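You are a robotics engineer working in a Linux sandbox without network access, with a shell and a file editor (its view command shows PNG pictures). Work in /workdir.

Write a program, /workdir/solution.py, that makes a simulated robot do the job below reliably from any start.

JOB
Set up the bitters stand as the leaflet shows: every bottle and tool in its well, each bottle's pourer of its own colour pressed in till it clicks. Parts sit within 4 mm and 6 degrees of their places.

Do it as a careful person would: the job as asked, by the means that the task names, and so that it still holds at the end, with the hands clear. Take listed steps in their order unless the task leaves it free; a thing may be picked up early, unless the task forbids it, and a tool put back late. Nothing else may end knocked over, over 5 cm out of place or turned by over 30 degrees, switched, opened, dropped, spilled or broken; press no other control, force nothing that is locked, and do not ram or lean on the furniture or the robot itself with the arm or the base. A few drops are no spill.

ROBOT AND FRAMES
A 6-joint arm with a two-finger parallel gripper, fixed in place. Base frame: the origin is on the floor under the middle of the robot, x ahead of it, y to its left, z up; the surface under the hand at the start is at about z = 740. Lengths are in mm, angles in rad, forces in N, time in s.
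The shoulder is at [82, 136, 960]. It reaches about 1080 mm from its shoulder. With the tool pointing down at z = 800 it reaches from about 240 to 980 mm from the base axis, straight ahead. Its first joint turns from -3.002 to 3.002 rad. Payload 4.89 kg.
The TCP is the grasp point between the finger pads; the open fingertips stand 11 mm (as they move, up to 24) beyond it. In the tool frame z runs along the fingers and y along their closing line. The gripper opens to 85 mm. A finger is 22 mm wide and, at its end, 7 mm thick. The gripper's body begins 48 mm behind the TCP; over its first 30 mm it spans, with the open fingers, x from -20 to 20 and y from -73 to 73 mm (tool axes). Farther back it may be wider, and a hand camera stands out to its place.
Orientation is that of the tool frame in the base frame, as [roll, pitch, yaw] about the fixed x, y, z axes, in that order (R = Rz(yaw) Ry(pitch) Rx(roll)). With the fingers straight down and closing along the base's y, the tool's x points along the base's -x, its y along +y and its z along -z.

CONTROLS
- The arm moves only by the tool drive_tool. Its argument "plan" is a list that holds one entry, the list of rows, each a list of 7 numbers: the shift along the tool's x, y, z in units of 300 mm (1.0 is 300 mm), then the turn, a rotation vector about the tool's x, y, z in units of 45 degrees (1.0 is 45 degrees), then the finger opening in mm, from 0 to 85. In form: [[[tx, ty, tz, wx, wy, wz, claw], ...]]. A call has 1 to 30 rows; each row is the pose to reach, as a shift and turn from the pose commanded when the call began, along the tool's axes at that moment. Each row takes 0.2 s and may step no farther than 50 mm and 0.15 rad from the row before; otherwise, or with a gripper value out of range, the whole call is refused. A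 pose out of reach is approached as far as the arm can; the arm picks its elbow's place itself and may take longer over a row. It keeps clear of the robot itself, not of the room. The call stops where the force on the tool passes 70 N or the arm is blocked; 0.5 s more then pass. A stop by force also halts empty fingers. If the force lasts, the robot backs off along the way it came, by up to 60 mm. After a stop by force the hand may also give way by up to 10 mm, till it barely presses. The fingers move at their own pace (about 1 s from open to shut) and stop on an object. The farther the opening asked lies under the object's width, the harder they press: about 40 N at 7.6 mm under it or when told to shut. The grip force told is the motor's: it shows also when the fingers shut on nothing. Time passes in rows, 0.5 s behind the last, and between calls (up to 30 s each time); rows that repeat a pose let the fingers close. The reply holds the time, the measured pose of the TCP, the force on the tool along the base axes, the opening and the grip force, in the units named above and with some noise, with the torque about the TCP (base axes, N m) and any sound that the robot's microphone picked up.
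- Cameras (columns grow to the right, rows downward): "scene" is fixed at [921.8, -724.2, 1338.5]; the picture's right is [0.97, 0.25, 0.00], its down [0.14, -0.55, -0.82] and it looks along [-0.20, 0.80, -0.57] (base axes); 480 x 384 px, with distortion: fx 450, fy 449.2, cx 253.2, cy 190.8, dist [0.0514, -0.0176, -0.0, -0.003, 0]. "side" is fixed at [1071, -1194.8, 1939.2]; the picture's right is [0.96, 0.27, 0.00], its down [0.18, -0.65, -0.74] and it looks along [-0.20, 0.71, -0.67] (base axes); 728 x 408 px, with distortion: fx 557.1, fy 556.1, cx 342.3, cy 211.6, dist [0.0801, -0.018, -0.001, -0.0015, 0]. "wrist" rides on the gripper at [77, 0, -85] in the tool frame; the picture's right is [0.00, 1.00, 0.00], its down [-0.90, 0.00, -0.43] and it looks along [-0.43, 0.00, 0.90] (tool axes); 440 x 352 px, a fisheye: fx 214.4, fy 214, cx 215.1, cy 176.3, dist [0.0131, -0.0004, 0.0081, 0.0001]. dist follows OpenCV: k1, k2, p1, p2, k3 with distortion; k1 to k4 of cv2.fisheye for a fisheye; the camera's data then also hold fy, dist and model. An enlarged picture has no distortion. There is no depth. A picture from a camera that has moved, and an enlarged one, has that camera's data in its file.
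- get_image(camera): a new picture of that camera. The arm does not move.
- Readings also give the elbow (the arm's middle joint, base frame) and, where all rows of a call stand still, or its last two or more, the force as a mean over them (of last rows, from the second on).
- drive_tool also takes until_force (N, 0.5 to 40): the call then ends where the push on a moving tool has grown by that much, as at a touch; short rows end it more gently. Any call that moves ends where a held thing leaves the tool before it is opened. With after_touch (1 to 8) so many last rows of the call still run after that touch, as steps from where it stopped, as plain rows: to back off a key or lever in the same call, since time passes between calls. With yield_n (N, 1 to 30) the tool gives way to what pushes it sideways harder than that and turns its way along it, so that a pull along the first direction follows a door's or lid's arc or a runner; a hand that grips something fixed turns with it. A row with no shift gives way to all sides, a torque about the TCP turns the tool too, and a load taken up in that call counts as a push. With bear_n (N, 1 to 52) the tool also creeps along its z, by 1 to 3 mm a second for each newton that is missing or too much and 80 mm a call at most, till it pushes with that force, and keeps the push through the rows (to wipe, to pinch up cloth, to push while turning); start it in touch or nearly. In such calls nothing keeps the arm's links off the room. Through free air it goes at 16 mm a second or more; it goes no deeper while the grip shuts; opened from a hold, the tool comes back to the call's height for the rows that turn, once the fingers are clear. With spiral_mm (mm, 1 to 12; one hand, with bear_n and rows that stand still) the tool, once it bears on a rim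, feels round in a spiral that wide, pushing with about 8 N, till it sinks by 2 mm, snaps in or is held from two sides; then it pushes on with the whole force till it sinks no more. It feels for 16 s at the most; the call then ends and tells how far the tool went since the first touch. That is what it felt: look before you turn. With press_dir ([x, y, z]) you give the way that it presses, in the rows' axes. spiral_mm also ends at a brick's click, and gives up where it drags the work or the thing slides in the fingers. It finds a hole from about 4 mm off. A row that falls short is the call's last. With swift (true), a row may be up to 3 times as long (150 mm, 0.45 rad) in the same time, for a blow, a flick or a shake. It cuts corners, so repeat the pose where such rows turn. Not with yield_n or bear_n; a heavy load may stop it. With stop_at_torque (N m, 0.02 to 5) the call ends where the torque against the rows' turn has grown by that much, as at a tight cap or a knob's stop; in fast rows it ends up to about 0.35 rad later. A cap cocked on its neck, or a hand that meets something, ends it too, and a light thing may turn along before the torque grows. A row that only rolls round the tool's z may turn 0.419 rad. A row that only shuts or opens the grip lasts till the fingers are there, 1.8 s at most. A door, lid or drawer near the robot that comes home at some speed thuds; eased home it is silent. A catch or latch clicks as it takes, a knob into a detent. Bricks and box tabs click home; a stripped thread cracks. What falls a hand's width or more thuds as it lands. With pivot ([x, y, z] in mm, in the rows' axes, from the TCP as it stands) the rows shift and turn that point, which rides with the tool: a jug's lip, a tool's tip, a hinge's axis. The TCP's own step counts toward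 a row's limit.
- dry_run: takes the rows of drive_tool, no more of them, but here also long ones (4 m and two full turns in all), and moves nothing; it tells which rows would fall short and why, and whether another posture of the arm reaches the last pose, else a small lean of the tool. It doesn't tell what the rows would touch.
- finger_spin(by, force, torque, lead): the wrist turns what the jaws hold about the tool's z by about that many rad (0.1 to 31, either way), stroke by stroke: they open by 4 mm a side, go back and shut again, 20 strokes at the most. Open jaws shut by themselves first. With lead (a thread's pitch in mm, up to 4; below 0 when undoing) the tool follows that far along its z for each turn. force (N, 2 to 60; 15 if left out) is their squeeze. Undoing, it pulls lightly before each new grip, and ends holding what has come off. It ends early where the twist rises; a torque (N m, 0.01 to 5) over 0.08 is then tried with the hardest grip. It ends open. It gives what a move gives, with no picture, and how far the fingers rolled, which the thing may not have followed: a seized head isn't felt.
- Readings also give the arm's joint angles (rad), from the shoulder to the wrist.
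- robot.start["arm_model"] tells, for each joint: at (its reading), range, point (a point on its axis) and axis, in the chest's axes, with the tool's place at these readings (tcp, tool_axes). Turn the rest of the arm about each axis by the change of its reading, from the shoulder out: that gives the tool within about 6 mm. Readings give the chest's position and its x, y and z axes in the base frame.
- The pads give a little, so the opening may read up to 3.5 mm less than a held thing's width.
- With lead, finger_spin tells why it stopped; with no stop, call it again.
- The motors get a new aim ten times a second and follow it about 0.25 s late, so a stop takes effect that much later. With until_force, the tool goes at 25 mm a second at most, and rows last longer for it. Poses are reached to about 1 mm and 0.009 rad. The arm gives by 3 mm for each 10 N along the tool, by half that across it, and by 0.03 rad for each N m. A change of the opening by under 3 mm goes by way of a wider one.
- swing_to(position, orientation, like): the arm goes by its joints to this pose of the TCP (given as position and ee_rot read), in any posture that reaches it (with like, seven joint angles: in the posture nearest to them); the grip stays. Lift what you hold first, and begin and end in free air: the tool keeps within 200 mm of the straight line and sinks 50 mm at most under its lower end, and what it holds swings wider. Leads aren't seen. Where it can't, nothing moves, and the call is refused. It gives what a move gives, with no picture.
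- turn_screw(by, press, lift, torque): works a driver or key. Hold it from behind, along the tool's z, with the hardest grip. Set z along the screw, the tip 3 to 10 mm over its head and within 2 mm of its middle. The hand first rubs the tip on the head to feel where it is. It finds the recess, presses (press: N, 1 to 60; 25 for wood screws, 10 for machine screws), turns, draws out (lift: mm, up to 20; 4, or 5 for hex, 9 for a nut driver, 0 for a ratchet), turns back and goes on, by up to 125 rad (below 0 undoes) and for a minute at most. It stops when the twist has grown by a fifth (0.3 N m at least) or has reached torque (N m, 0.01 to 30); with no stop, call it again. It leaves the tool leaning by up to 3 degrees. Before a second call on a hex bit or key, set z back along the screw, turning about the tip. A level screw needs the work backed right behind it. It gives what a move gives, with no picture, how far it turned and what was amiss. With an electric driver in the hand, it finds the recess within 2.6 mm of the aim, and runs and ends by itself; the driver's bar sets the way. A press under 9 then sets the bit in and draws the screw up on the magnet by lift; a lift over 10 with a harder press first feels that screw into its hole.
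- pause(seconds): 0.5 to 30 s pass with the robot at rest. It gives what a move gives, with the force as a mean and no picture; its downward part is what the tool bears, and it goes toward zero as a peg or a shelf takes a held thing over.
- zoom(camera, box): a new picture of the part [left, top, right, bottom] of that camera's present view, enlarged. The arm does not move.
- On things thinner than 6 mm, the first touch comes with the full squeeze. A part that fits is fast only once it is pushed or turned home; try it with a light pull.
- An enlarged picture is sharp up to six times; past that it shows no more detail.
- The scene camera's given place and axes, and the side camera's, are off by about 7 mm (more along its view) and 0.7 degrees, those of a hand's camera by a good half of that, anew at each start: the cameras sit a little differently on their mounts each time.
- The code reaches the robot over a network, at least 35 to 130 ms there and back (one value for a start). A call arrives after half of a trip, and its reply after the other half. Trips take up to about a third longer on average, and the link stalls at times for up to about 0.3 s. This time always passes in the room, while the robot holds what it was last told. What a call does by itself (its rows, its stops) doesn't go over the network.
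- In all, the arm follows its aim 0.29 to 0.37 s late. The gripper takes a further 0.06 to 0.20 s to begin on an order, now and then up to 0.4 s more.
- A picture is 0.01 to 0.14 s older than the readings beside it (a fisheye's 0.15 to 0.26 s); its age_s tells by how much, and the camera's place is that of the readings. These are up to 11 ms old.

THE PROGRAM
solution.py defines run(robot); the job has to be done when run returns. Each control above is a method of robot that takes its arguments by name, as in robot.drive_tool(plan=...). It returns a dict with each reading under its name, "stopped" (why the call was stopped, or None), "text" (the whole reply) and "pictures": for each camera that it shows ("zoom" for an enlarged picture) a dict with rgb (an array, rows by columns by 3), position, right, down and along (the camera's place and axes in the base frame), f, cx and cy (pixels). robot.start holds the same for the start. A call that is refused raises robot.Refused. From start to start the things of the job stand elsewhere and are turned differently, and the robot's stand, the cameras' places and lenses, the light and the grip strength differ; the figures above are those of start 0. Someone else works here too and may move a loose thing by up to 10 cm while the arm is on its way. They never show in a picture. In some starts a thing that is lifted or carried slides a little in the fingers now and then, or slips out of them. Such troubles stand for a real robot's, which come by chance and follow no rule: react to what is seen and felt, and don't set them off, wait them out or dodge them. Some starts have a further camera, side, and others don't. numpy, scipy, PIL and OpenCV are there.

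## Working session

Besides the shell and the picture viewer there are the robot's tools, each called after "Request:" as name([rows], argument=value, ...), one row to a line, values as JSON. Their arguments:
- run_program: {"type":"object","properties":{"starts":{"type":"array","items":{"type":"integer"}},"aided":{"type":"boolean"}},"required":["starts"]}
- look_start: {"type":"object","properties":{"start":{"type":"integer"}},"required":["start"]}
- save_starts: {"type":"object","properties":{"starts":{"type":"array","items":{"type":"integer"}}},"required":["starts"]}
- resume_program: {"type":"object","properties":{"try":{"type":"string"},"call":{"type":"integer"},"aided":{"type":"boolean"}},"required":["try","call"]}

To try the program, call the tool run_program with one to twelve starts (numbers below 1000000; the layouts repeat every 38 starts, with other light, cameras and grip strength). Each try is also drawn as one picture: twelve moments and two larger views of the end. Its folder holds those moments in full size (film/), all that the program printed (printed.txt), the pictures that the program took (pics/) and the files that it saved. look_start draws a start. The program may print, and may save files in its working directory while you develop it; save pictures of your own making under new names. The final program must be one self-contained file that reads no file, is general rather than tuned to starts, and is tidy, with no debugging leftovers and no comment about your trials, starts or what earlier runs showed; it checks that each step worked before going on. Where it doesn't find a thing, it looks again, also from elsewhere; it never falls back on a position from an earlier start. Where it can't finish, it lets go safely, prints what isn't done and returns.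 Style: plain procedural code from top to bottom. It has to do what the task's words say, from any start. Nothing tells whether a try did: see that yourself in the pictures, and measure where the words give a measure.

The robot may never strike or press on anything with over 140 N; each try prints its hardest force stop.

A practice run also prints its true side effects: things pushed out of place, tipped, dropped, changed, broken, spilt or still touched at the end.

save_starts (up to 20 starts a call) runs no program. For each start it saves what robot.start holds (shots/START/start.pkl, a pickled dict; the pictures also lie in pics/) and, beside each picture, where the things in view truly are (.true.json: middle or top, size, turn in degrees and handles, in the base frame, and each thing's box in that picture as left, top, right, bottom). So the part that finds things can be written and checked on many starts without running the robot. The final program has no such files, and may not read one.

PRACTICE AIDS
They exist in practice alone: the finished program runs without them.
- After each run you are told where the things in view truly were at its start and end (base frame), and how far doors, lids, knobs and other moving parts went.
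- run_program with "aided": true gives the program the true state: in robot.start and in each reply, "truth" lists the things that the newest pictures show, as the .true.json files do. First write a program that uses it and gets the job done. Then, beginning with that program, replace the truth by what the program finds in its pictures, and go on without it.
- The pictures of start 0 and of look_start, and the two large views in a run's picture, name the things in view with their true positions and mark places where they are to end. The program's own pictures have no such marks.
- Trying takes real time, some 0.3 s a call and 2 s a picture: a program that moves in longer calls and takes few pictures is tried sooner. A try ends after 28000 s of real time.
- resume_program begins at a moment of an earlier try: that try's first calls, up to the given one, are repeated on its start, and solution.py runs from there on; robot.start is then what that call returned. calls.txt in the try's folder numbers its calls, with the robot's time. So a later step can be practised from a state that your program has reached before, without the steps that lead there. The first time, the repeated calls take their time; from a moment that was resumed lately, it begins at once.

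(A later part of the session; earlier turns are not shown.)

```bash
cd /workdir && wc -l src/*.py dev/aid.py && cat src/a_geometry.py src/b_camera.py
```

```text
  286 src/a_geometry.py
   39 src/b_camera.py
  243 src/c_colours.py
  289 src/d_edges.py
  218 src/e_motion.py
  146 src/f_plans.py
  486 src/g_job.py
   68 dev/aid.py
 1775 total
"""Sets up the bitters stand in the leaflet's order: bottles, pourers, tools.

Lengths are in mm and angles in rad. A pose is a 4 x 4 matrix in the base frame. A part's own frame
has its origin in the middle of its foot and z along its axis; a pourer's spout bends towards -x.
"""
import functools
import itertools

import cv2
import numpy as np
from scipy import ndimage
from scipy.spatial import ConvexHull
from scipy.spatial.transform import Rotation

# ---------------------------------------------------------------- the kit

TABLE = 740.0
UP = np.array([0.0, 0.0, 1.0])
COLOURS = ("orange", "green", "purple", "blue")
TOOLS = ("thimble", "mister", "muddler")
PARTS = [c + " bottle" for c in COLOURS] + [c + " pourer" for c in COLOURS] + list(TOOLS)
ORDER = PARTS[:8] + ["muddler", "mister", "thimble"]  # the leaflet's steps

STAND_HEIGHT, WELL_FLOOR, BLOCK_HEIGHT, PLUG = 40.0, 8.0, 27.0, 18.0
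WELLS = {"orange bottle": (-117, 38, 24), "green bottle": (-39, 38, 24), "purple bottle": (39, 38, 24),
         "blue bottle": (117, 38, 24), "thimble": (-78, -45, 21), "mister": (0, -45, 17),
         "muddler": (78, -45, 13)}  # x, y and radius in the stand's frame

# The outer profile of each round part as (height, radius), and the heights of its sharp rims.
PROFILE = {
    "bottle": [(0, 22.5), (2, 22.9), (78, 22.9), (86, 21.6), (93, 19), (104, 12.6), (125, 12.5)],
    "pourer": [(0, 6.9), (5, 8.7), (18.2, 8.9), (18.3, 14.9), (29, 15), (31, 9)],
    "thimble": [(0, 20), (77, 20)],
    "mister": [(0, 15.6), (2, 16), (70, 16), (76, 11.4), (100.5, 11.4), (102, 9.6)],
    "muddler": [(0, 12), (50, 12), (74, 9.1), (126, 10.6), (133, 9), (137, 5.2)],
}
RIMS = {"bottle": (0, 104, 125), "pourer": (0, 18.3, 29), "thimble": (0, 77), "mister": (0, 76, 102),
        "muddler": (0, 137)}
MIDDLE = {"bottle": 50, "pourer": 23.5, "thimble": 38.5, "mister": 90, "muddler": 68.5}  # of the coloured piece
SPOUT = np.array([(0, 30, 4.8), (0, 46.5, 4.2), (-3.7, 57, 3.2), (-9, 64.4, 2.65)])  # x, z, radius

# The same parts as stacked cylinders (bottom, top, radius), for clearance and for lines of sight.
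STACK = {
    "bottle": [(0, 87, 23), (87, 100, 19), (100, 125, 12.5)],
    "pourer": [(0, 18, 8.7), (18, 29, 15)],
    "thimble": [(0, 77, 20)],
    "mister": [(0, 75, 16), (75, 102, 11.4)],
    "muddler": [(0, 62, 12), (62, 137, 10.5)],
}


# ---------------------------------------------------------------- poses and solids

def kind_of(name):
    return name.split()[-1]


def unit(v):
    v = np.asarray(v, float)
    return v / (np.linalg.norm(v, axis=-1, keepdims=True) + 1e-12)


def wrap(angle):
    return (angle + np.pi) % (2 * np.pi) - np.pi


def pose(place=(0, 0, 0), turn=(0, 0, 0)):
    """A pose from a place and a rotation matrix or rotation vector."""
    T = np.eye(4)
    T[:3, :3] = turn if np.ndim(turn) == 2 else Rotation.from_rotvec(turn).as_matrix()
    T[:3, 3] = place
    return T


def shifted(T, by):
    return pose(T[:3, 3] + by, T[:3, :3])


def apply(T, points):
    return np.asarray(points, float) @ T[:3, :3].T + T[:3, 3]


def inverse(T):
    return pose(-T[:3, :3].T @ T[:3, 3], T[:3, :3].T)


def heading(T):
    return np.arctan2(T[1, 0], T[0, 0])


def lean(T):
    return np.arccos(np.clip(T[2, 2], -1, 1))


def turn_between(a, b):
    """The shortest rotation vector that takes the direction a to b."""
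    normal = np.cross(a, b)
    size = np.linalg.norm(normal)
    return (normal / size if size > 1e-9 else np.array([1.0, 0, 0])) * np.arctan2(size, np.dot(a, b))


def box(middle, half, turn=(0, 0, 0)):
    return "box", pose(middle, turn), np.array(half, float)


def rod(a, b, radius):
    a, b = np.array(a, float), np.array(b, float)
    half = np.array([radius, radius, np.linalg.norm(b - a) / 2])
    return "rod", pose((a + b) / 2, turn_between(UP, unit(b - a))), half


def moved(T, solids):
    return [(shape, T @ own, half) for shape, own, half in solids]


def solids_of(name, T):
    kind = kind_of(name)
    if kind == "stand":
        own = [box((0, 0, STAND_HEIGHT / 2), (155, 80, STAND_HEIGHT / 2))]
    elif kind == "block":
        own = [box((0, 0, BLOCK_HEIGHT / 2), (60, 60, BLOCK_HEIGHT / 2))]
    elif kind == "leaflet":
        own = [box((0, -26, 132), (210, 2.5, 150), (-0.49, 0, 0)), box((0, 0, 1.5), (210, 96.5, 1.5))]
    else:
        own = [rod((0, 0, low), (0, 0, high), radius) for low, high, radius in STACK[kind]]
        if kind == "pourer":
            own += [rod((a[0], 0, a[1]), (b[0], 0, b[1]), a[2]) for a, b in zip(SPOUT, SPOUT[1:])]
    return moved(T, own)


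def solids_but(world, *left_out):
    return [s for name, T in world.items() if name not in left_out for s in solids_of(name, T)]


def distance(solid, points):
    """How far each point is outside the solid (below 0: inside)."""
    shape, T, half = solid
    p = np.abs((points - T[:3, 3]) @ T[:3, :3])
    q = p - half if shape == "box" else np.stack([np.hypot(p[:, 0], p[:, 1]) - half[0], p[:, 2] - half[2]], 1)
    return np.sqrt((np.maximum(q, 0) ** 2).sum(1)) + np.minimum(q.max(1), 0)


def first_hit(solids, eye, points):
    """Where the sight line to each point first meets a solid: 0 at the eye, 1 at the point, inf if never."""
    first, lines = np.full(len(points), np.inf), points - eye
    ways = unit(lines)
    for shape, T, half in solids:
        to = T[:3, 3] - eye
        near = np.flatnonzero(ways @ to > np.sqrt(to @ to - half @ half) if to @ to > half @ half else first > 0)
        if not len(near):
            continue
        o, d = -to @ T[:3, :3], lines[near] @ T[:3, :3] + 1e-9
        middle, spread = -o / d, np.abs(half / d)
        enter, leave = (middle - spread).max(1), (middle + spread).min(1)
        if shape == "rod":
            a, b = d[:, 0] ** 2 + d[:, 1] ** 2, d[:, :2] @ o[:2]
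            root = np.sqrt(np.maximum(b * b - a * (o[:2] @ o[:2] - half[0] ** 2), 0))
            enter, leave = np.maximum(enter, (-b - root) / a), np.minimum(leave, (-b + root) / a)
        first[near] = np.where((enter < leave) & (enter > 0), np.minimum(first[near], enter), first[near])
    return first


def skin(solid, spacing):
    """Points on the surface of a solid."""
    shape, T, half = solid
    steps = [np.linspace(-h, h, int(np.ceil(2 * h / spacing)) + 1) for h in half]
    if shape == "box":
        p = np.stack(np.meshgrid(*steps), -1).reshape(-1, 3)
        return apply(T, p[(np.abs(p) > half - 1e-6).any(1)])
    rings = [(half[0], z) for z in steps[2]]
    rings += [(r, z) for r in np.arange(half[0] - spacing, 0, -spacing) for z in (-half[2], half[2])]
    p = [(r * np.cos(a), r * np.sin(a), z) for r, z in rings
         for a in np.linspace(0, 2 * np.pi, max(8, int(2 * np.pi * r / spacing)), endpoint=False)]
    return apply(T, p)


# ---------------------------------------------------------------- the hand

def tip_reach(opening):
    """How far the fingertips stand beyond the TCP: their links swing on an arc."""
    return np.sqrt(57.5 ** 2 - (opening / 2 - 5.7) ** 2) - 33


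def hand_solids(opening):
    """The gripper with its camera, in the tool frame; the two pads come first."""
    tip, y = tip_reach(opening), opening / 2
    swing = np.arctan2(37, 44) - np.arcsin((y - 5.7) / 57.5)
    knuckle, heel = np.array([y + 7.5, tip - 44.5]), np.array([y + 25.5, tip - 51])
    crank = np.array([30.6, -83.5]) + 31.7 * np.array([np.cos(swing - 0.12), np.sin(swing - 0.12)])
    links = [((y + 8, tip - 24), knuckle, 11, 5), (knuckle, heel, 13.5, 6), (heel, crank, 13.5, 6),
             ((13.2, -77.5), knuckle, 19.5, 6), ((30.6, -83.5), crank, 12, 6)]
    solids = [box((0, side * (y + 3.75), tip - 18.75), (11, 3.75, 18.75)) for side in (-1, 1)]
    for side in (-1, 1):
        for a, b, width, thick in links:
            a, b = np.array([0, side * a[0], a[1]]), np.array([0, side * b[0], b[1]])
            half = (width, thick, np.linalg.norm(b - a) / 2 + thick * 0.8)
            solids.append(box((a + b) / 2, half, turn_between(UP, unit(b - a))))
    return solids + [box((0, 0, -80), (22, 38, 16)), rod((0, 0, -88), (0, 0, -150), 39),
                     box((-39, 0, -97), (12, 18, 19)), rod((30, 0, -115), (80, 0, -100), 8),
                     box((83, 0, -98), (13, 13, 12), (0, -0.445, 0))]


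@functools.cache
def hand_skin(opening):
    solids = hand_solids(opening)
    return np.vstack([skin(s, 4) for s in solids[:2]] + [skin(s, 9) for s in solids[2:]])


def tool_pose(place, yaw, tilt=0.0):
    """Fingers down and closing level, the camera on the side of yaw; tilt swings the body to that side."""
    c, s = np.cos(yaw), np.sin(yaw)
    return pose(place, np.array([[c, s, 0], [s, -c, 0], [0, 0, -1]])) @ pose(turn=(0, -tilt, 0))


# ---------------------------------------------------------------- the arm

SHOULDER = np.array([60.0, 0.0, 960.0])
UPPER_ARM, FOREARM, SIDE_STEP, WRIST_STEP, HAND = 425.0, 392.0, 134.0, 100.0, 242.1


def arm_points(q):
    """Elbow, the two wrist centres, the arm's side direction and the tool's pose for the angles
    (base, shoulder, elbow, slope of the wrist link, wrist, roll)."""
    out, side = np.array([np.cos(q[0]), np.sin(q[0]), 0]), np.array([-np.sin(q[0]), np.cos(q[0]), 0])
    elbow = SHOULDER + SIDE_STEP * side + UPPER_ARM * (np.sin(q[1]) * out + np.cos(q[1]) * UP)
    inner = elbow + FOREARM * (np.sin(q[1] + q[2]) * out + np.cos(q[1] + q[2]) * UP)
    link = np.cos(q[3]) * out + np.sin(q[3]) * UP
    outer = inner + WRIST_STEP * link
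    z = np.cos(q[4]) * side + np.sin(q[4]) * np.cross(side, link)
    x = -np.cos(q[5]) * link - np.sin(q[5]) * np.cross(z, link)
    return elbow, inner, outer, side, pose(outer + HAND * z, np.c_[x, np.cross(z, x), z])


def angles_for(T, spare=0.0):
    """The angles of arm_points that reach a pose with room to spare, or None."""
    x, z = T[:3, 0], T[:3, 2]
    outer = T[:3, 3] - HAND * z - SHOULDER
    if np.hypot(outer[0], outer[1]) < 200 + 40 * spare:
        return None
    base = np.arctan2(outer[1], outer[0]) - np.arcsin(SIDE_STEP / np.hypot(outer[0], outer[1]))
    out, side = np.array([np.cos(base), np.sin(base), 0]), np.array([-np.sin(base), np.cos(base), 0])
    link = unit(np.cross(z, side))
    inner = outer - WRIST_STEP * link
    r, h = inner @ out, inner[2]
    bend = np.arccos(np.clip((r * r + h * h - UPPER_ARM ** 2 - FOREARM ** 2) / (2 * UPPER_ARM * FOREARM), -1, 1))
    shoulder = np.arctan2(r, h) - np.arctan2(FOREARM * np.sin(bend), UPPER_ARM + FOREARM * np.cos(bend))
    q = np.array([base, shoulder, bend, np.arctan2(link[2], link @ out), np.arccos(z @ side),
                  np.arctan2(np.cross(x, link) @ z, -link @ x)])
    fits = (0.15 + 0.15 * spare < bend < 2.6 - 0.1 * spare and abs(q[3]) < 1.4 - 0.1 * spare
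            and abs(q[4] - np.pi / 2) < 1.2 - 0.1 * spare and abs(q[5]) < 3.04 - 0.06 * spare)
    return q if fits else None


def arm_solids(q):
    elbow, inner, outer, side, T = arm_points(q)
    link, z = unit(outer - inner), T[:3, 2]
    return [rod(outer - 60 * z, outer + 95 * z, 45), rod(inner - 60 * link, outer, 45),
            rod(inner - 190 * side, inner, 45), rod(elbow - 127 * side, inner - 127 * side, 50),
            rod(SHOULDER + SIDE_STEP * side, elbow, 62)]


def clearance(T, points, solids, limit=40.0, table=True):
    """The least distance, up to limit, between points that ride with the tool and the solids or the table."""
    points = apply(T, points)
    low, high = points.min(0), points.max(0)
    least = min(limit, low[2] - TABLE + 6) if table else limit
    for solid in solids:
        span = np.abs(solid[1][:3, :3]) @ solid[2] + least
        near = (np.abs(points - solid[1][:3, 3]) < span).all(1) if (
            (solid[1][:3, 3] - span < high) & (solid[1][:3, 3] + span > low)).all() else None
        if near is not None and near.any():
            least = min(least, distance(solid, points[near]).min())
        if least < 0:
            break
    return least


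def arm_is_clear(q, solids):
    """Whether the wrist and forearm keep well off the solids and the table."""
    for _, T, half in arm_solids(q)[:4]:
        spine = T[:3, 3] + np.linspace(-1, 1, int(half[2] / 12))[:, None] * (half[2] - 15) * T[:3, 2]
        if spine[:, 2].min() < TABLE + half[0] + 20:
            return False
        if clearance(np.eye(4), spine, solids, half[0] + 20) < half[0] + 18:
            return False
    return True


# ---------------------------------------------------------------- cameras

def camera_pose(picture):
    """The pose that the robot gives for a picture's camera: x right, y down, z along its view."""
    u, _, v = np.linalg.svd(np.array([picture["right"], picture["down"], picture["along"]]).T)
    return pose(picture["position"], u @ v)


def project(view, points):
    """The pixels of points in a view; points behind the camera land far outside of it."""
    T = view["pose"]
    p = (np.asarray(points, float) - T[:3, 3]) @ T[:3, :3]
    a = p[..., :2] / np.maximum(p[..., 2:], 1e-3)
    r = np.linalg.norm(a, axis=-1, keepdims=True) + 1e-9
    if view.get("model") == "fisheye":
        t, k = np.arctan(r), view["dist"]
        a = a / r * t * (1 + k[0] * t ** 2 + k[1] * t ** 4 + k[2] * t ** 6 + k[3] * t ** 8)
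    elif view.get("model"):
        k, s = view["dist"], np.minimum(r, 1.2) ** 2
        x, y = np.clip(a[..., :1], -2, 2), np.clip(a[..., 1:], -2, 2)
        a = a * (1 + k[0] * s + k[1] * s * s) + np.concatenate(
            [2 * k[2] * x * y + k[3] * (s + 2 * x * x), k[2] * (s + 2 * y * y) + 2 * k[3] * x * y], -1)
    pixels = a * [view["f"], view.get("fy", view["f"])] + [view["cx"], view["cy"]]
    return np.where(p[..., 2:] > 1, np.clip(pixels, -1e4, 1e4), -1e4)


def in_frame(view, pixels, border=2):
    rows, columns = view["rgb"].shape[:2]
    return ((pixels >= border) & (pixels <= [columns - 1 - border, rows - 1 - border])).all(-1)


def sample(image, pixels):
    """The image's values at an array of pixels."""
    flat = pixels.reshape(-1, 2).astype(np.float32)
    padded = np.vstack([flat, np.zeros((256 - len(flat) % 256, 2), np.float32)]).reshape(-1, 256, 2)
    values = cv2.remap(image, padded, None, cv2.INTER_LINEAR)
    return values.reshape(-1, *image.shape[2:])[:len(flat)].reshape(pixels.shape[:-1] + image.shape[2:])
```

```bash
cd /workdir && cat src/e_motion.py src/f_plans.py
```

```text
# ---------------------------------------------------------------- moving

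def take_readings(job, reply):
    job["tcp"] = pose(reply["position"], Rotation.from_euler("xyz", reply["ee_rot"]).as_matrix())
    job["width"], job["reply"] = reply["gripper_width"], reply
    job["force"] = np.array(reply.get("mean force") or reply["force"], float)


def blend(A, B, share):
    turn = Rotation.from_matrix(A[:3, :3].T @ B[:3, :3]).as_rotvec()
    return pose(A[:3, 3] + share * (B[:3, 3] - A[:3, 3]), A[:3, :3] @ pose(turn=share * turn)[:3, :3])


def gap(A, B):
    """The distance and the angle between two poses."""
    cosine = (np.trace(A[:3, :3].T @ B[:3, :3]) - 1) / 2
    return np.linalg.norm(A[:3, 3] - B[:3, 3]), np.arccos(np.clip(cosine, -1, 1))


def drive(job, path, step=40.0, rest=2, **options):
    """Takes the tool through the poses, at most step mm a row. Returns why it stopped early, or None."""
    poses, last = [], job["aim"]
    for T in path:
        far, angle = gap(last, T)
        count = max(1, int(np.ceil(max(far / step, angle / 0.13))))
        poses += [blend(last, T, (k + 1) / count) for k in range(count)]
        last = T
    poses += [last] * rest
    while poses:
        batch, poses = (poses, []) if len(poses) <= 22 else (poses[:18], poses[18:])
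        steps = [inverse(job["aim"]) @ T for T in batch]
        rows = [(T[:3, 3] / 300).tolist() + (Rotation.from_matrix(T[:3, :3]).as_rotvec() / (np.pi / 4)).tolist()
                + [float(job["claw"])] for T in steps]
        reply = job["robot"].drive_tool(plan=[rows], **options)
        take_readings(job, reply)
        job["heard"] += [text for text in reply["text"].splitlines() if text.startswith("heard")]
        if reply["stopped"] or "bear_n" in options:
            job["aim"] = job["tcp"]
            return reply["stopped"]
        job["aim"] = batch[-1]
    if np.linalg.norm(job["force"] - [0, 0, np.clip(job["force"][2], -3, 0)]) < 2:
        job["aim"] = blend(job["aim"], job["tcp"], 0.3 if gap(job["aim"], job["tcp"])[0] < 3.5 else 1.0)
    return None


def set_claw(job, opening):
    rows = 3 + int(abs(min(opening, 85) - job["width"]) / 15)
    job["claw"] = opening
    drive(job, [], rest=rows)


def settle(job, goal, point=(0, 0, 0), tolerance=0.5):
    """Nudges the tool till a point that rides with it stands where it would at the goal, seen from above."""
    for attempt in range(10):
        error = apply(goal, point) - apply(job["tcp"], point)
        if np.hypot(error[0], error[1]) < tolerance + 0.04 * attempt and abs(error[2]) < 1.2:
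            return
        if drive(job, [shifted(job["aim"], error * (0.9 if attempt < 2 else 0.6))], rest=1):
            return


def load_points(job):
    """Points on the hand and on what it holds, in the tool frame."""
    points = hand_skin(round(job["width"]))
    if job["held"]:
        points = np.vstack([points] + [skin(s, 6) for s in solids_of(job["held"], job["in_hand"])])
    return points


def obstacles(job):
    return solids_but(job["world"], job["held"])


def swing(A, B):
    """Poses from A to B with all joints turning evenly, or None."""
    qa, qb = angles_for(A), angles_for(B)
    if qa is None or qb is None:
        return None
    far, angle = gap(A, B)
    count = int(max(far / 18, angle / 0.11, abs(qa[5] - qb[5]) / 0.11)) + 1
    return [arm_points(qa + (qb - qa) * (k + 1) / count)[4] for k in range(count - 1)] + [B]


def straight(A, B, spacing=12):
    count = int(gap(A, B)[0] / spacing) + 1
    return [blend(A, B, (k + 1) / count) for k in range(count)]


def is_clear(path, points, solids, margin, with_arm=True):
    for T in path[::-1]:
        q = angles_for(T)
        if q is None or clearance(T, points, solids, margin + 1) < margin:
            return False
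    return not with_arm or all(arm_is_clear(angles_for(T), solids) for T in path[::-3])


def route(job, goal, margin=18.0):
    """The lowest clear way to a pose: up, across and down. Returns its poses, or None."""
    start, points, solids = job["aim"], load_points(job), obstacles(job)
    for height in np.arange(max(start[2, 3], goal[2, 3]), 1230, 20):
        A, B = shifted(start, (height - start[2, 3]) * UP), shifted(goal, (height - goal[2, 3]) * UP)
        for pull in (0, 60, 140):
            if pull and height < 980:
                break
            via = [shifted(T, -pull * unit(T[:3, 3] * [1, 1, 0])) for T in (A, B)] if pull else []
            legs = [swing(a, b) for a, b in zip([A] + via, via + [B])]
            if None in legs:
                continue
            across = [T for leg in legs for T in leg]
            if is_clear(across, points, solids, margin):
                if all(is_clear(straight(low, high), points, solids, min(6.0, clearance(low, points, solids) - 1))
                       for low, high in ((start, A), (goal, B))):
                    return [A] + across[1::2] + [B, goal]
    return None


def travel(job, goal):
    """Goes to a pose in free air. Returns whether it got there."""
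    path = route(job, goal)
    if path is None:
        return False
    drive(job, path, step=30 if job["held"] else 42, rest=3)
    return gap(job["tcp"], goal)[0] < 8


# ---------------------------------------------------------------- taking pictures

def make_view(job, camera, picture):
    view = dict(picture, camera=camera, given=camera_pose(picture))
    view["pose"] = view["given"] @ job["mounts"][camera]
    view["lab"] = cv2.cvtColor(picture["rgb"].astype(np.float32) / 255, cv2.COLOR_RGB2Lab)
    view["tcp"] = view["given"] @ inverse(job["eye"]) if camera == "wrist" else job["tcp"]
    hand, q = moved(view["tcp"], hand_solids(job["width"])), angles_for(job["tcp"])
    view["robot"] = hand[:-3] if camera == "wrist" else hand + (arm_solids(q) if q is not None else [])
    return view


def lens_at(job, camera, tcp):
    """A camera's data for the tool at a pose, with no picture taken."""
    lens = dict(job["lenses"][camera])
    lens["pose"] = (tcp @ job["eye"] if camera == "wrist" else camera_pose(lens)) @ job["mounts"][camera]
    return lens


def picture(job, camera):
    return make_view(job, camera, job["robot"].get_image(camera=camera)["pictures"][camera])


def close_up(job, camera, points, border=0.0):
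    """An enlarged picture that holds the points and a border of so many mm; None if they are out of view."""
    lens = lens_at(job, camera, job["tcp"])
    pixels = project(lens, points)
    pixels = pixels[in_frame(lens, pixels, -40)]
    if not len(pixels):
        return None
    rows, columns = lens["rgb"].shape[:2]
    middle = (pixels.min(0) + pixels.max(0)) / 2
    half = np.ptp(pixels, axis=0) / 2 + border * lens["f"] / np.linalg.norm(np.mean(points, 0) - lens["pose"][:3, 3])
    half = np.maximum(half, 36)
    low = np.clip(middle - half, 0, [columns - 40, rows - 40])
    high = np.clip(middle + half, low + 40, [columns, rows])
    reply = job["robot"].zoom(camera=camera, box=[int(v) for v in (*low, *high)])
    return make_view(job, camera, reply["pictures"]["zoom"])


def points_of(name, T):
    return np.vstack([skin(solid, 8 if name in PARTS else 30) for solid in solids_of(name, T)])


def viewpoints(job, name, target, seen_from=()):
    """Clear tool poses for the hand camera to see a part's points from, best first; the directions in
    seen_from are shunned."""
    middle, here = target.mean(0), angles_for(job["tcp"])
    others, options = solids_but(job["world"], name), []
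    for yaw in np.arange(0, 2 * np.pi, np.pi / 6):
        for tilt, slant in ((0, 0.15), (0, 0.45), (0.3, 0.3), (0.55, 0.2)):
            for far in (190, 240, 300, 360):
                far += np.ptp(target[:, 2]) / 2
                T = tool_pose((0, 0, 0), yaw, tilt)
                way = T[:3, :3] @ [-np.sin(slant), 0, np.cos(slant)]
                T[:3, 3] = middle - far * way - T[:3, :3] @ job["eye"][:3, 3]
                q = angles_for(T, 1)
                if q is not None:
                    cost = far / 100 + 2 * abs(tilt + slant - 0.45) + tilt
                    cost += 0.15 * abs(q[5] - here[5]) if here is not None else 0
                    cost += sum(5 * max(0, 0.7 - np.arccos(np.clip(way @ other, -1, 1))) for other in seen_from)
                    cost += 8 * np.mean(first_hit(others, apply(T, job["eye"][:3, 3]), target[::5]) < 0.99)
                    options.append((cost, T))
    points, solids = load_points(job), obstacles(job)
    for _, T in sorted(options, key=lambda option: option[0]):
        if is_clear([T], points, solids, 25):
            yield T


def begin(robot):
    start = robot.start
    job = {"robot": robot, "world": {}, "held": None, "heard": [], "claw": 85.0, "lenses": start["pictures"],
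           "mounts": {camera: np.eye(4) for camera in start["pictures"]}, "seated": set(), "clicked": set(),
           "presses": {}}
    take_readings(job, start)
    job["aim"] = job["tcp"]
    job["eye"] = inverse(job["tcp"]) @ camera_pose(start["pictures"]["wrist"])
    return job


def survey_poses(stand):
    """Poses above everything, from which the hand camera sees the stand and all around it from four sides."""
    along = stand[:3, 0]
    front = np.cross(UP, along) * -np.sign(np.cross(UP, along) @ stand[:3, 3])
    poses = []
    for a, f, side in ((0, 130, front), (260, 50, along + front), (0, -40, -front), (-260, 50, front - along)):
        place = (stand[:3, 3] + a * along + f * front - 77 * unit(side)) * [1, 1, 0] + (TABLE + 315) * UP
        options = [tool_pose(place - pull * unit(place * [1, 1, 0]), np.arctan2(side[1], side[0]) + turn)
                   for pull in range(0, 400, 20) for turn in (0, 0.35, -0.35)]
        poses += [T for T in options if angles_for(T, 1) is not None][:1]
    return sorted(poses, key=lambda T: angles_for(T)[5])


# ---------------------------------------------------------------- planning grips

# Where a part may be held: height on its axis, width there, how far the fingertips pass it, and reluctance.
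GRIPS = {
    "bottle": [(116, 25, 9, 0), (60, 46, 10, 3)],
    "pourer": [(23.5, 30, 8, 0), (23.5, 30, 3.5, 0.7), (46, 9, 5, 5)],
    "thimble": [(63, 40, 10, 0), (42, 40, 8, 3)],
    "mister": [(60, 32, 11, 0), (89, 23, 9, 0.7)],
    "muddler": [(118, 21, 12, 0), (80, 19, 3, 3)],
}
YAWS = np.arange(24) * np.pi / 12
SKY = TABLE + 160  # above anything that stands loose on the table


def host_of(name):
    return name.split()[0] + " bottle" if kind_of(name) == "pourer" else "stand"


def seat_of(name, world):
    """The pose in which the leaflet shows a part."""
    if kind_of(name) == "pourer":
        return pose(apply(world[host_of(name)], (0, 0, 125 - PLUG)), (0, 0, heading(world["stand"])))
    return world["stand"] @ pose((*WELLS[name][:2], WELL_FLOOR))


def above(tool):
    """The pose straight above from which the hand looks down and comes down."""
    return shifted(tool, max(45, SKY - apply(tool, hand_skin(40))[:, 2].min()) * UP)


def surroundings(world, name):
    """The solids that the fingers may come very near to when at a part, and those that need more room."""
    firm = {"stand", "block", host_of(name)} & set(world)
    return [solid for other in firm for solid in solids_of(other, world[other])], solids_but(world, name, *firm)


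def crowding(tool, width, opening, firm, loose):
    """How cramped it is for the hand to come down to a pose, shut and rise again; inf where it cannot."""
    angles = [angles_for(tool, 1), angles_for(above(tool), 0.5)]
    if any(q is None for q in angles) or abs(angles[0][5] - angles[1][5]) > 1:
        return np.inf
    if apply(tool, hand_skin(round(width)))[:, 2].min() < TABLE + 2:
        return np.inf
    to_firm, to_loose = 5.0, 14.0
    for rise, jaws in [(0, opening), (0, width)] + [(rise, opening) for rise in (10, 22, 36, 52, 70, 90, 115)]:
        T, points = shifted(tool, rise * UP), hand_skin(round(jaws))
        to_firm, to_loose = clearance(T, points, firm, to_firm), clearance(T, points, loose, to_loose, table=False)
        if to_firm < 1.2 or to_loose < 3:
            return np.inf
    return (5 - to_firm) / 3 + (14 - to_loose) ** 2 / 30 if arm_is_clear(angles[0], firm + loose) else np.inf


def grips_on(name, T):
    """All ways to hold a part at a pose, with the closing line level: (reluctance, tool pose, width)."""
    axis, body = T[:3, 2], solids_of(name, T)[:len(STACK[kind_of(name)])]
    yaws = YAWS if lean(T) < 0.1 else np.arctan2(axis[1], axis[0]) + np.array([0, np.pi])
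    for height, width, depth, reluctance in GRIPS[kind_of(name)]:
        for tilt in np.arange(-6, 7) * 0.15:
            tools = [tool_pose(apply(T, (0, 0, height)), yaw, tilt) @ pose((0, 0, depth - tip_reach(width)))
                     for yaw in yaws]
            fits = [clearance(tool, hand_skin(width + 3), body, 2, table=False) > 0.3 for tool in tools[:2]]
            for k, tool in enumerate(tools):
                if fits[k % 2]:
                    yield reluctance + tilt ** 2 + 0.3 * max(tilt, 0), tool, width
    if kind_of(name) == "pourer" and lean(T) > 1:  # where there is no room beside it: by the faces of the collar's rim
        for y in (axis, -axis):
            down = unit(axis * axis[2] - UP)
            for tilt in (0, 0.15, -0.15, 0.3, -0.3):
                tool = pose(apply(T, (0, 0, 24.3)), np.c_[np.cross(y, down), y, down]) @ pose(turn=(0, tilt, 0))
                yield 3 + 2 * abs(tilt), tool @ pose((0, 0, -10.2 - tip_reach(12))), 12


def seats_for(name, world):
    """The part's seat in every turn, as (cost, pose); a pourer that points elsewhere must be turned afterwards."""
    return [(2.5 + abs(wrap(yaw)) / 2 if yaw and kind_of(name) == "pourer" else 0,
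             seat_of(name, world) @ pose(turn=(0, 0, yaw))) for yaw in YAWS]


def plan_release(name, in_hand, width, seats, world, near):
    """The best of the seats for a held part, as (cost, seat); the seat is None if none will do."""
    (firm, loose), best, roll = surroundings(world, name), (np.inf, None), angles_for(near)[5]
    options = []
    for cost, seat in seats:
        q = angles_for(seat @ inverse(in_hand), 1)
        if q is not None:
            options.append((cost + 0.15 * abs(q[5] - roll) + 3 * max(0, abs(q[5]) - 2.7), seat))
    for cost, seat in sorted(options, key=lambda option: option[0]):
        if cost < best[0] - 0.9:
            cost += crowding(seat @ inverse(in_hand), width, width + 10, firm, loose)
            best = (cost, seat) if cost < best[0] else best
    return best


def plan_move(name, seats, world, near):
    """The best grip to bring a part to one of the seats: (cost, tool pose, width, opening), or None."""
    (firm, loose), best, T, options = surroundings(world, name), (np.inf,), world[name], []
    for cost, tool, width in grips_on(name, T) if seats else ():
        slant = np.pi - lean(seats[0][1] @ inverse(T) @ tool)
        if slant < 1.15 and angles_for(tool, 1) is not None:
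            options.append((cost + slant + 2 * slant ** 2 + 0.5 * gap(tool, near)[1], tool, width))
    for cost, tool, width in sorted(options, key=lambda option: option[0]):
        for spare, penalty in ((18, 0), (11, 0.5), (6, 1.5)):
            if cost + penalty < best[0] - 1.1:
                total = cost + penalty + crowding(tool, width, width + spare, firm, loose)
                if total < best[0] - 0.3:
                    total += plan_release(name, inverse(tool) @ T, width, seats, world, tool)[0]
                    best = (total, tool, width, width + spare) if total < best[0] else best
    return best if np.isfinite(best[0]) else None


def free_spots(name, world, ground):
    """Open places on the table, well apart, the most open first; ground holds points known to be on it."""
    points = grid(np.arange(200, 1000, 10), np.arange(-700, 700, 10), TABLE + 10)
    sides = ConvexHull(np.array(ground)[:, :2]).equations
    points = points[(points[:, :2] @ sides[:, :2].T + sides[:, 2]).max(1) < -5]
    room = np.min([distance(solid, points + z * UP) for solid in solids_but(world, name) for z in (0, 90)], 0)
    worth = np.minimum(room, 80) - np.abs(np.linalg.norm(points[:, :2], axis=1) - 620) / 15
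    spots = []
    for k in np.argsort(-worth):
        if room[k] > 36 and len(spots) < 5 and all(np.linalg.norm(points[k] - spot) > 60 for spot in spots):
            spots.append(points[k])
    return spots


def seats_aside(name, world, ground, shunned=None):
    """Free spots to put a part down on as it stands or lies now, from which it can go on to its seat."""
    T, kind, seats = world[name], kind_of(name), []
    if lean(T) < 0.1:
        resting = pose(turn=T[:3, :3])
    else:
        resting = pose(max(radius for _, _, radius in STACK[kind]) * UP,
                       turn_between(T[:3, 2], unit(T[:3, 2] * [1, 1, 0]))) @ pose(turn=T[:3, :3]) @ pose(-MIDDLE[kind] * UP)
    for rank, spot in enumerate(free_spots(name, world, ground)):
        if shunned is not None and np.linalg.norm((spot - shunned)[:2]) < 170:
            continue
        for yaw in YAWS[::2]:
            seat = pose((spot[0], spot[1], TABLE), (0, 0, yaw)) @ resting
            onward = (0,) if lean(T) < 0.1 else plan_move(name, seats_for(name, world), {**world, name: seat}, tool_pose(spot, np.pi))
            if onward:
                seats.append((0.3 * rank + onward[0] / 2, seat))
        if len(seats) > 12:
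            break
    least = min([cost for cost, _ in seats], default=0)
    return [(cost - least, seat) for cost, seat in seats]
```

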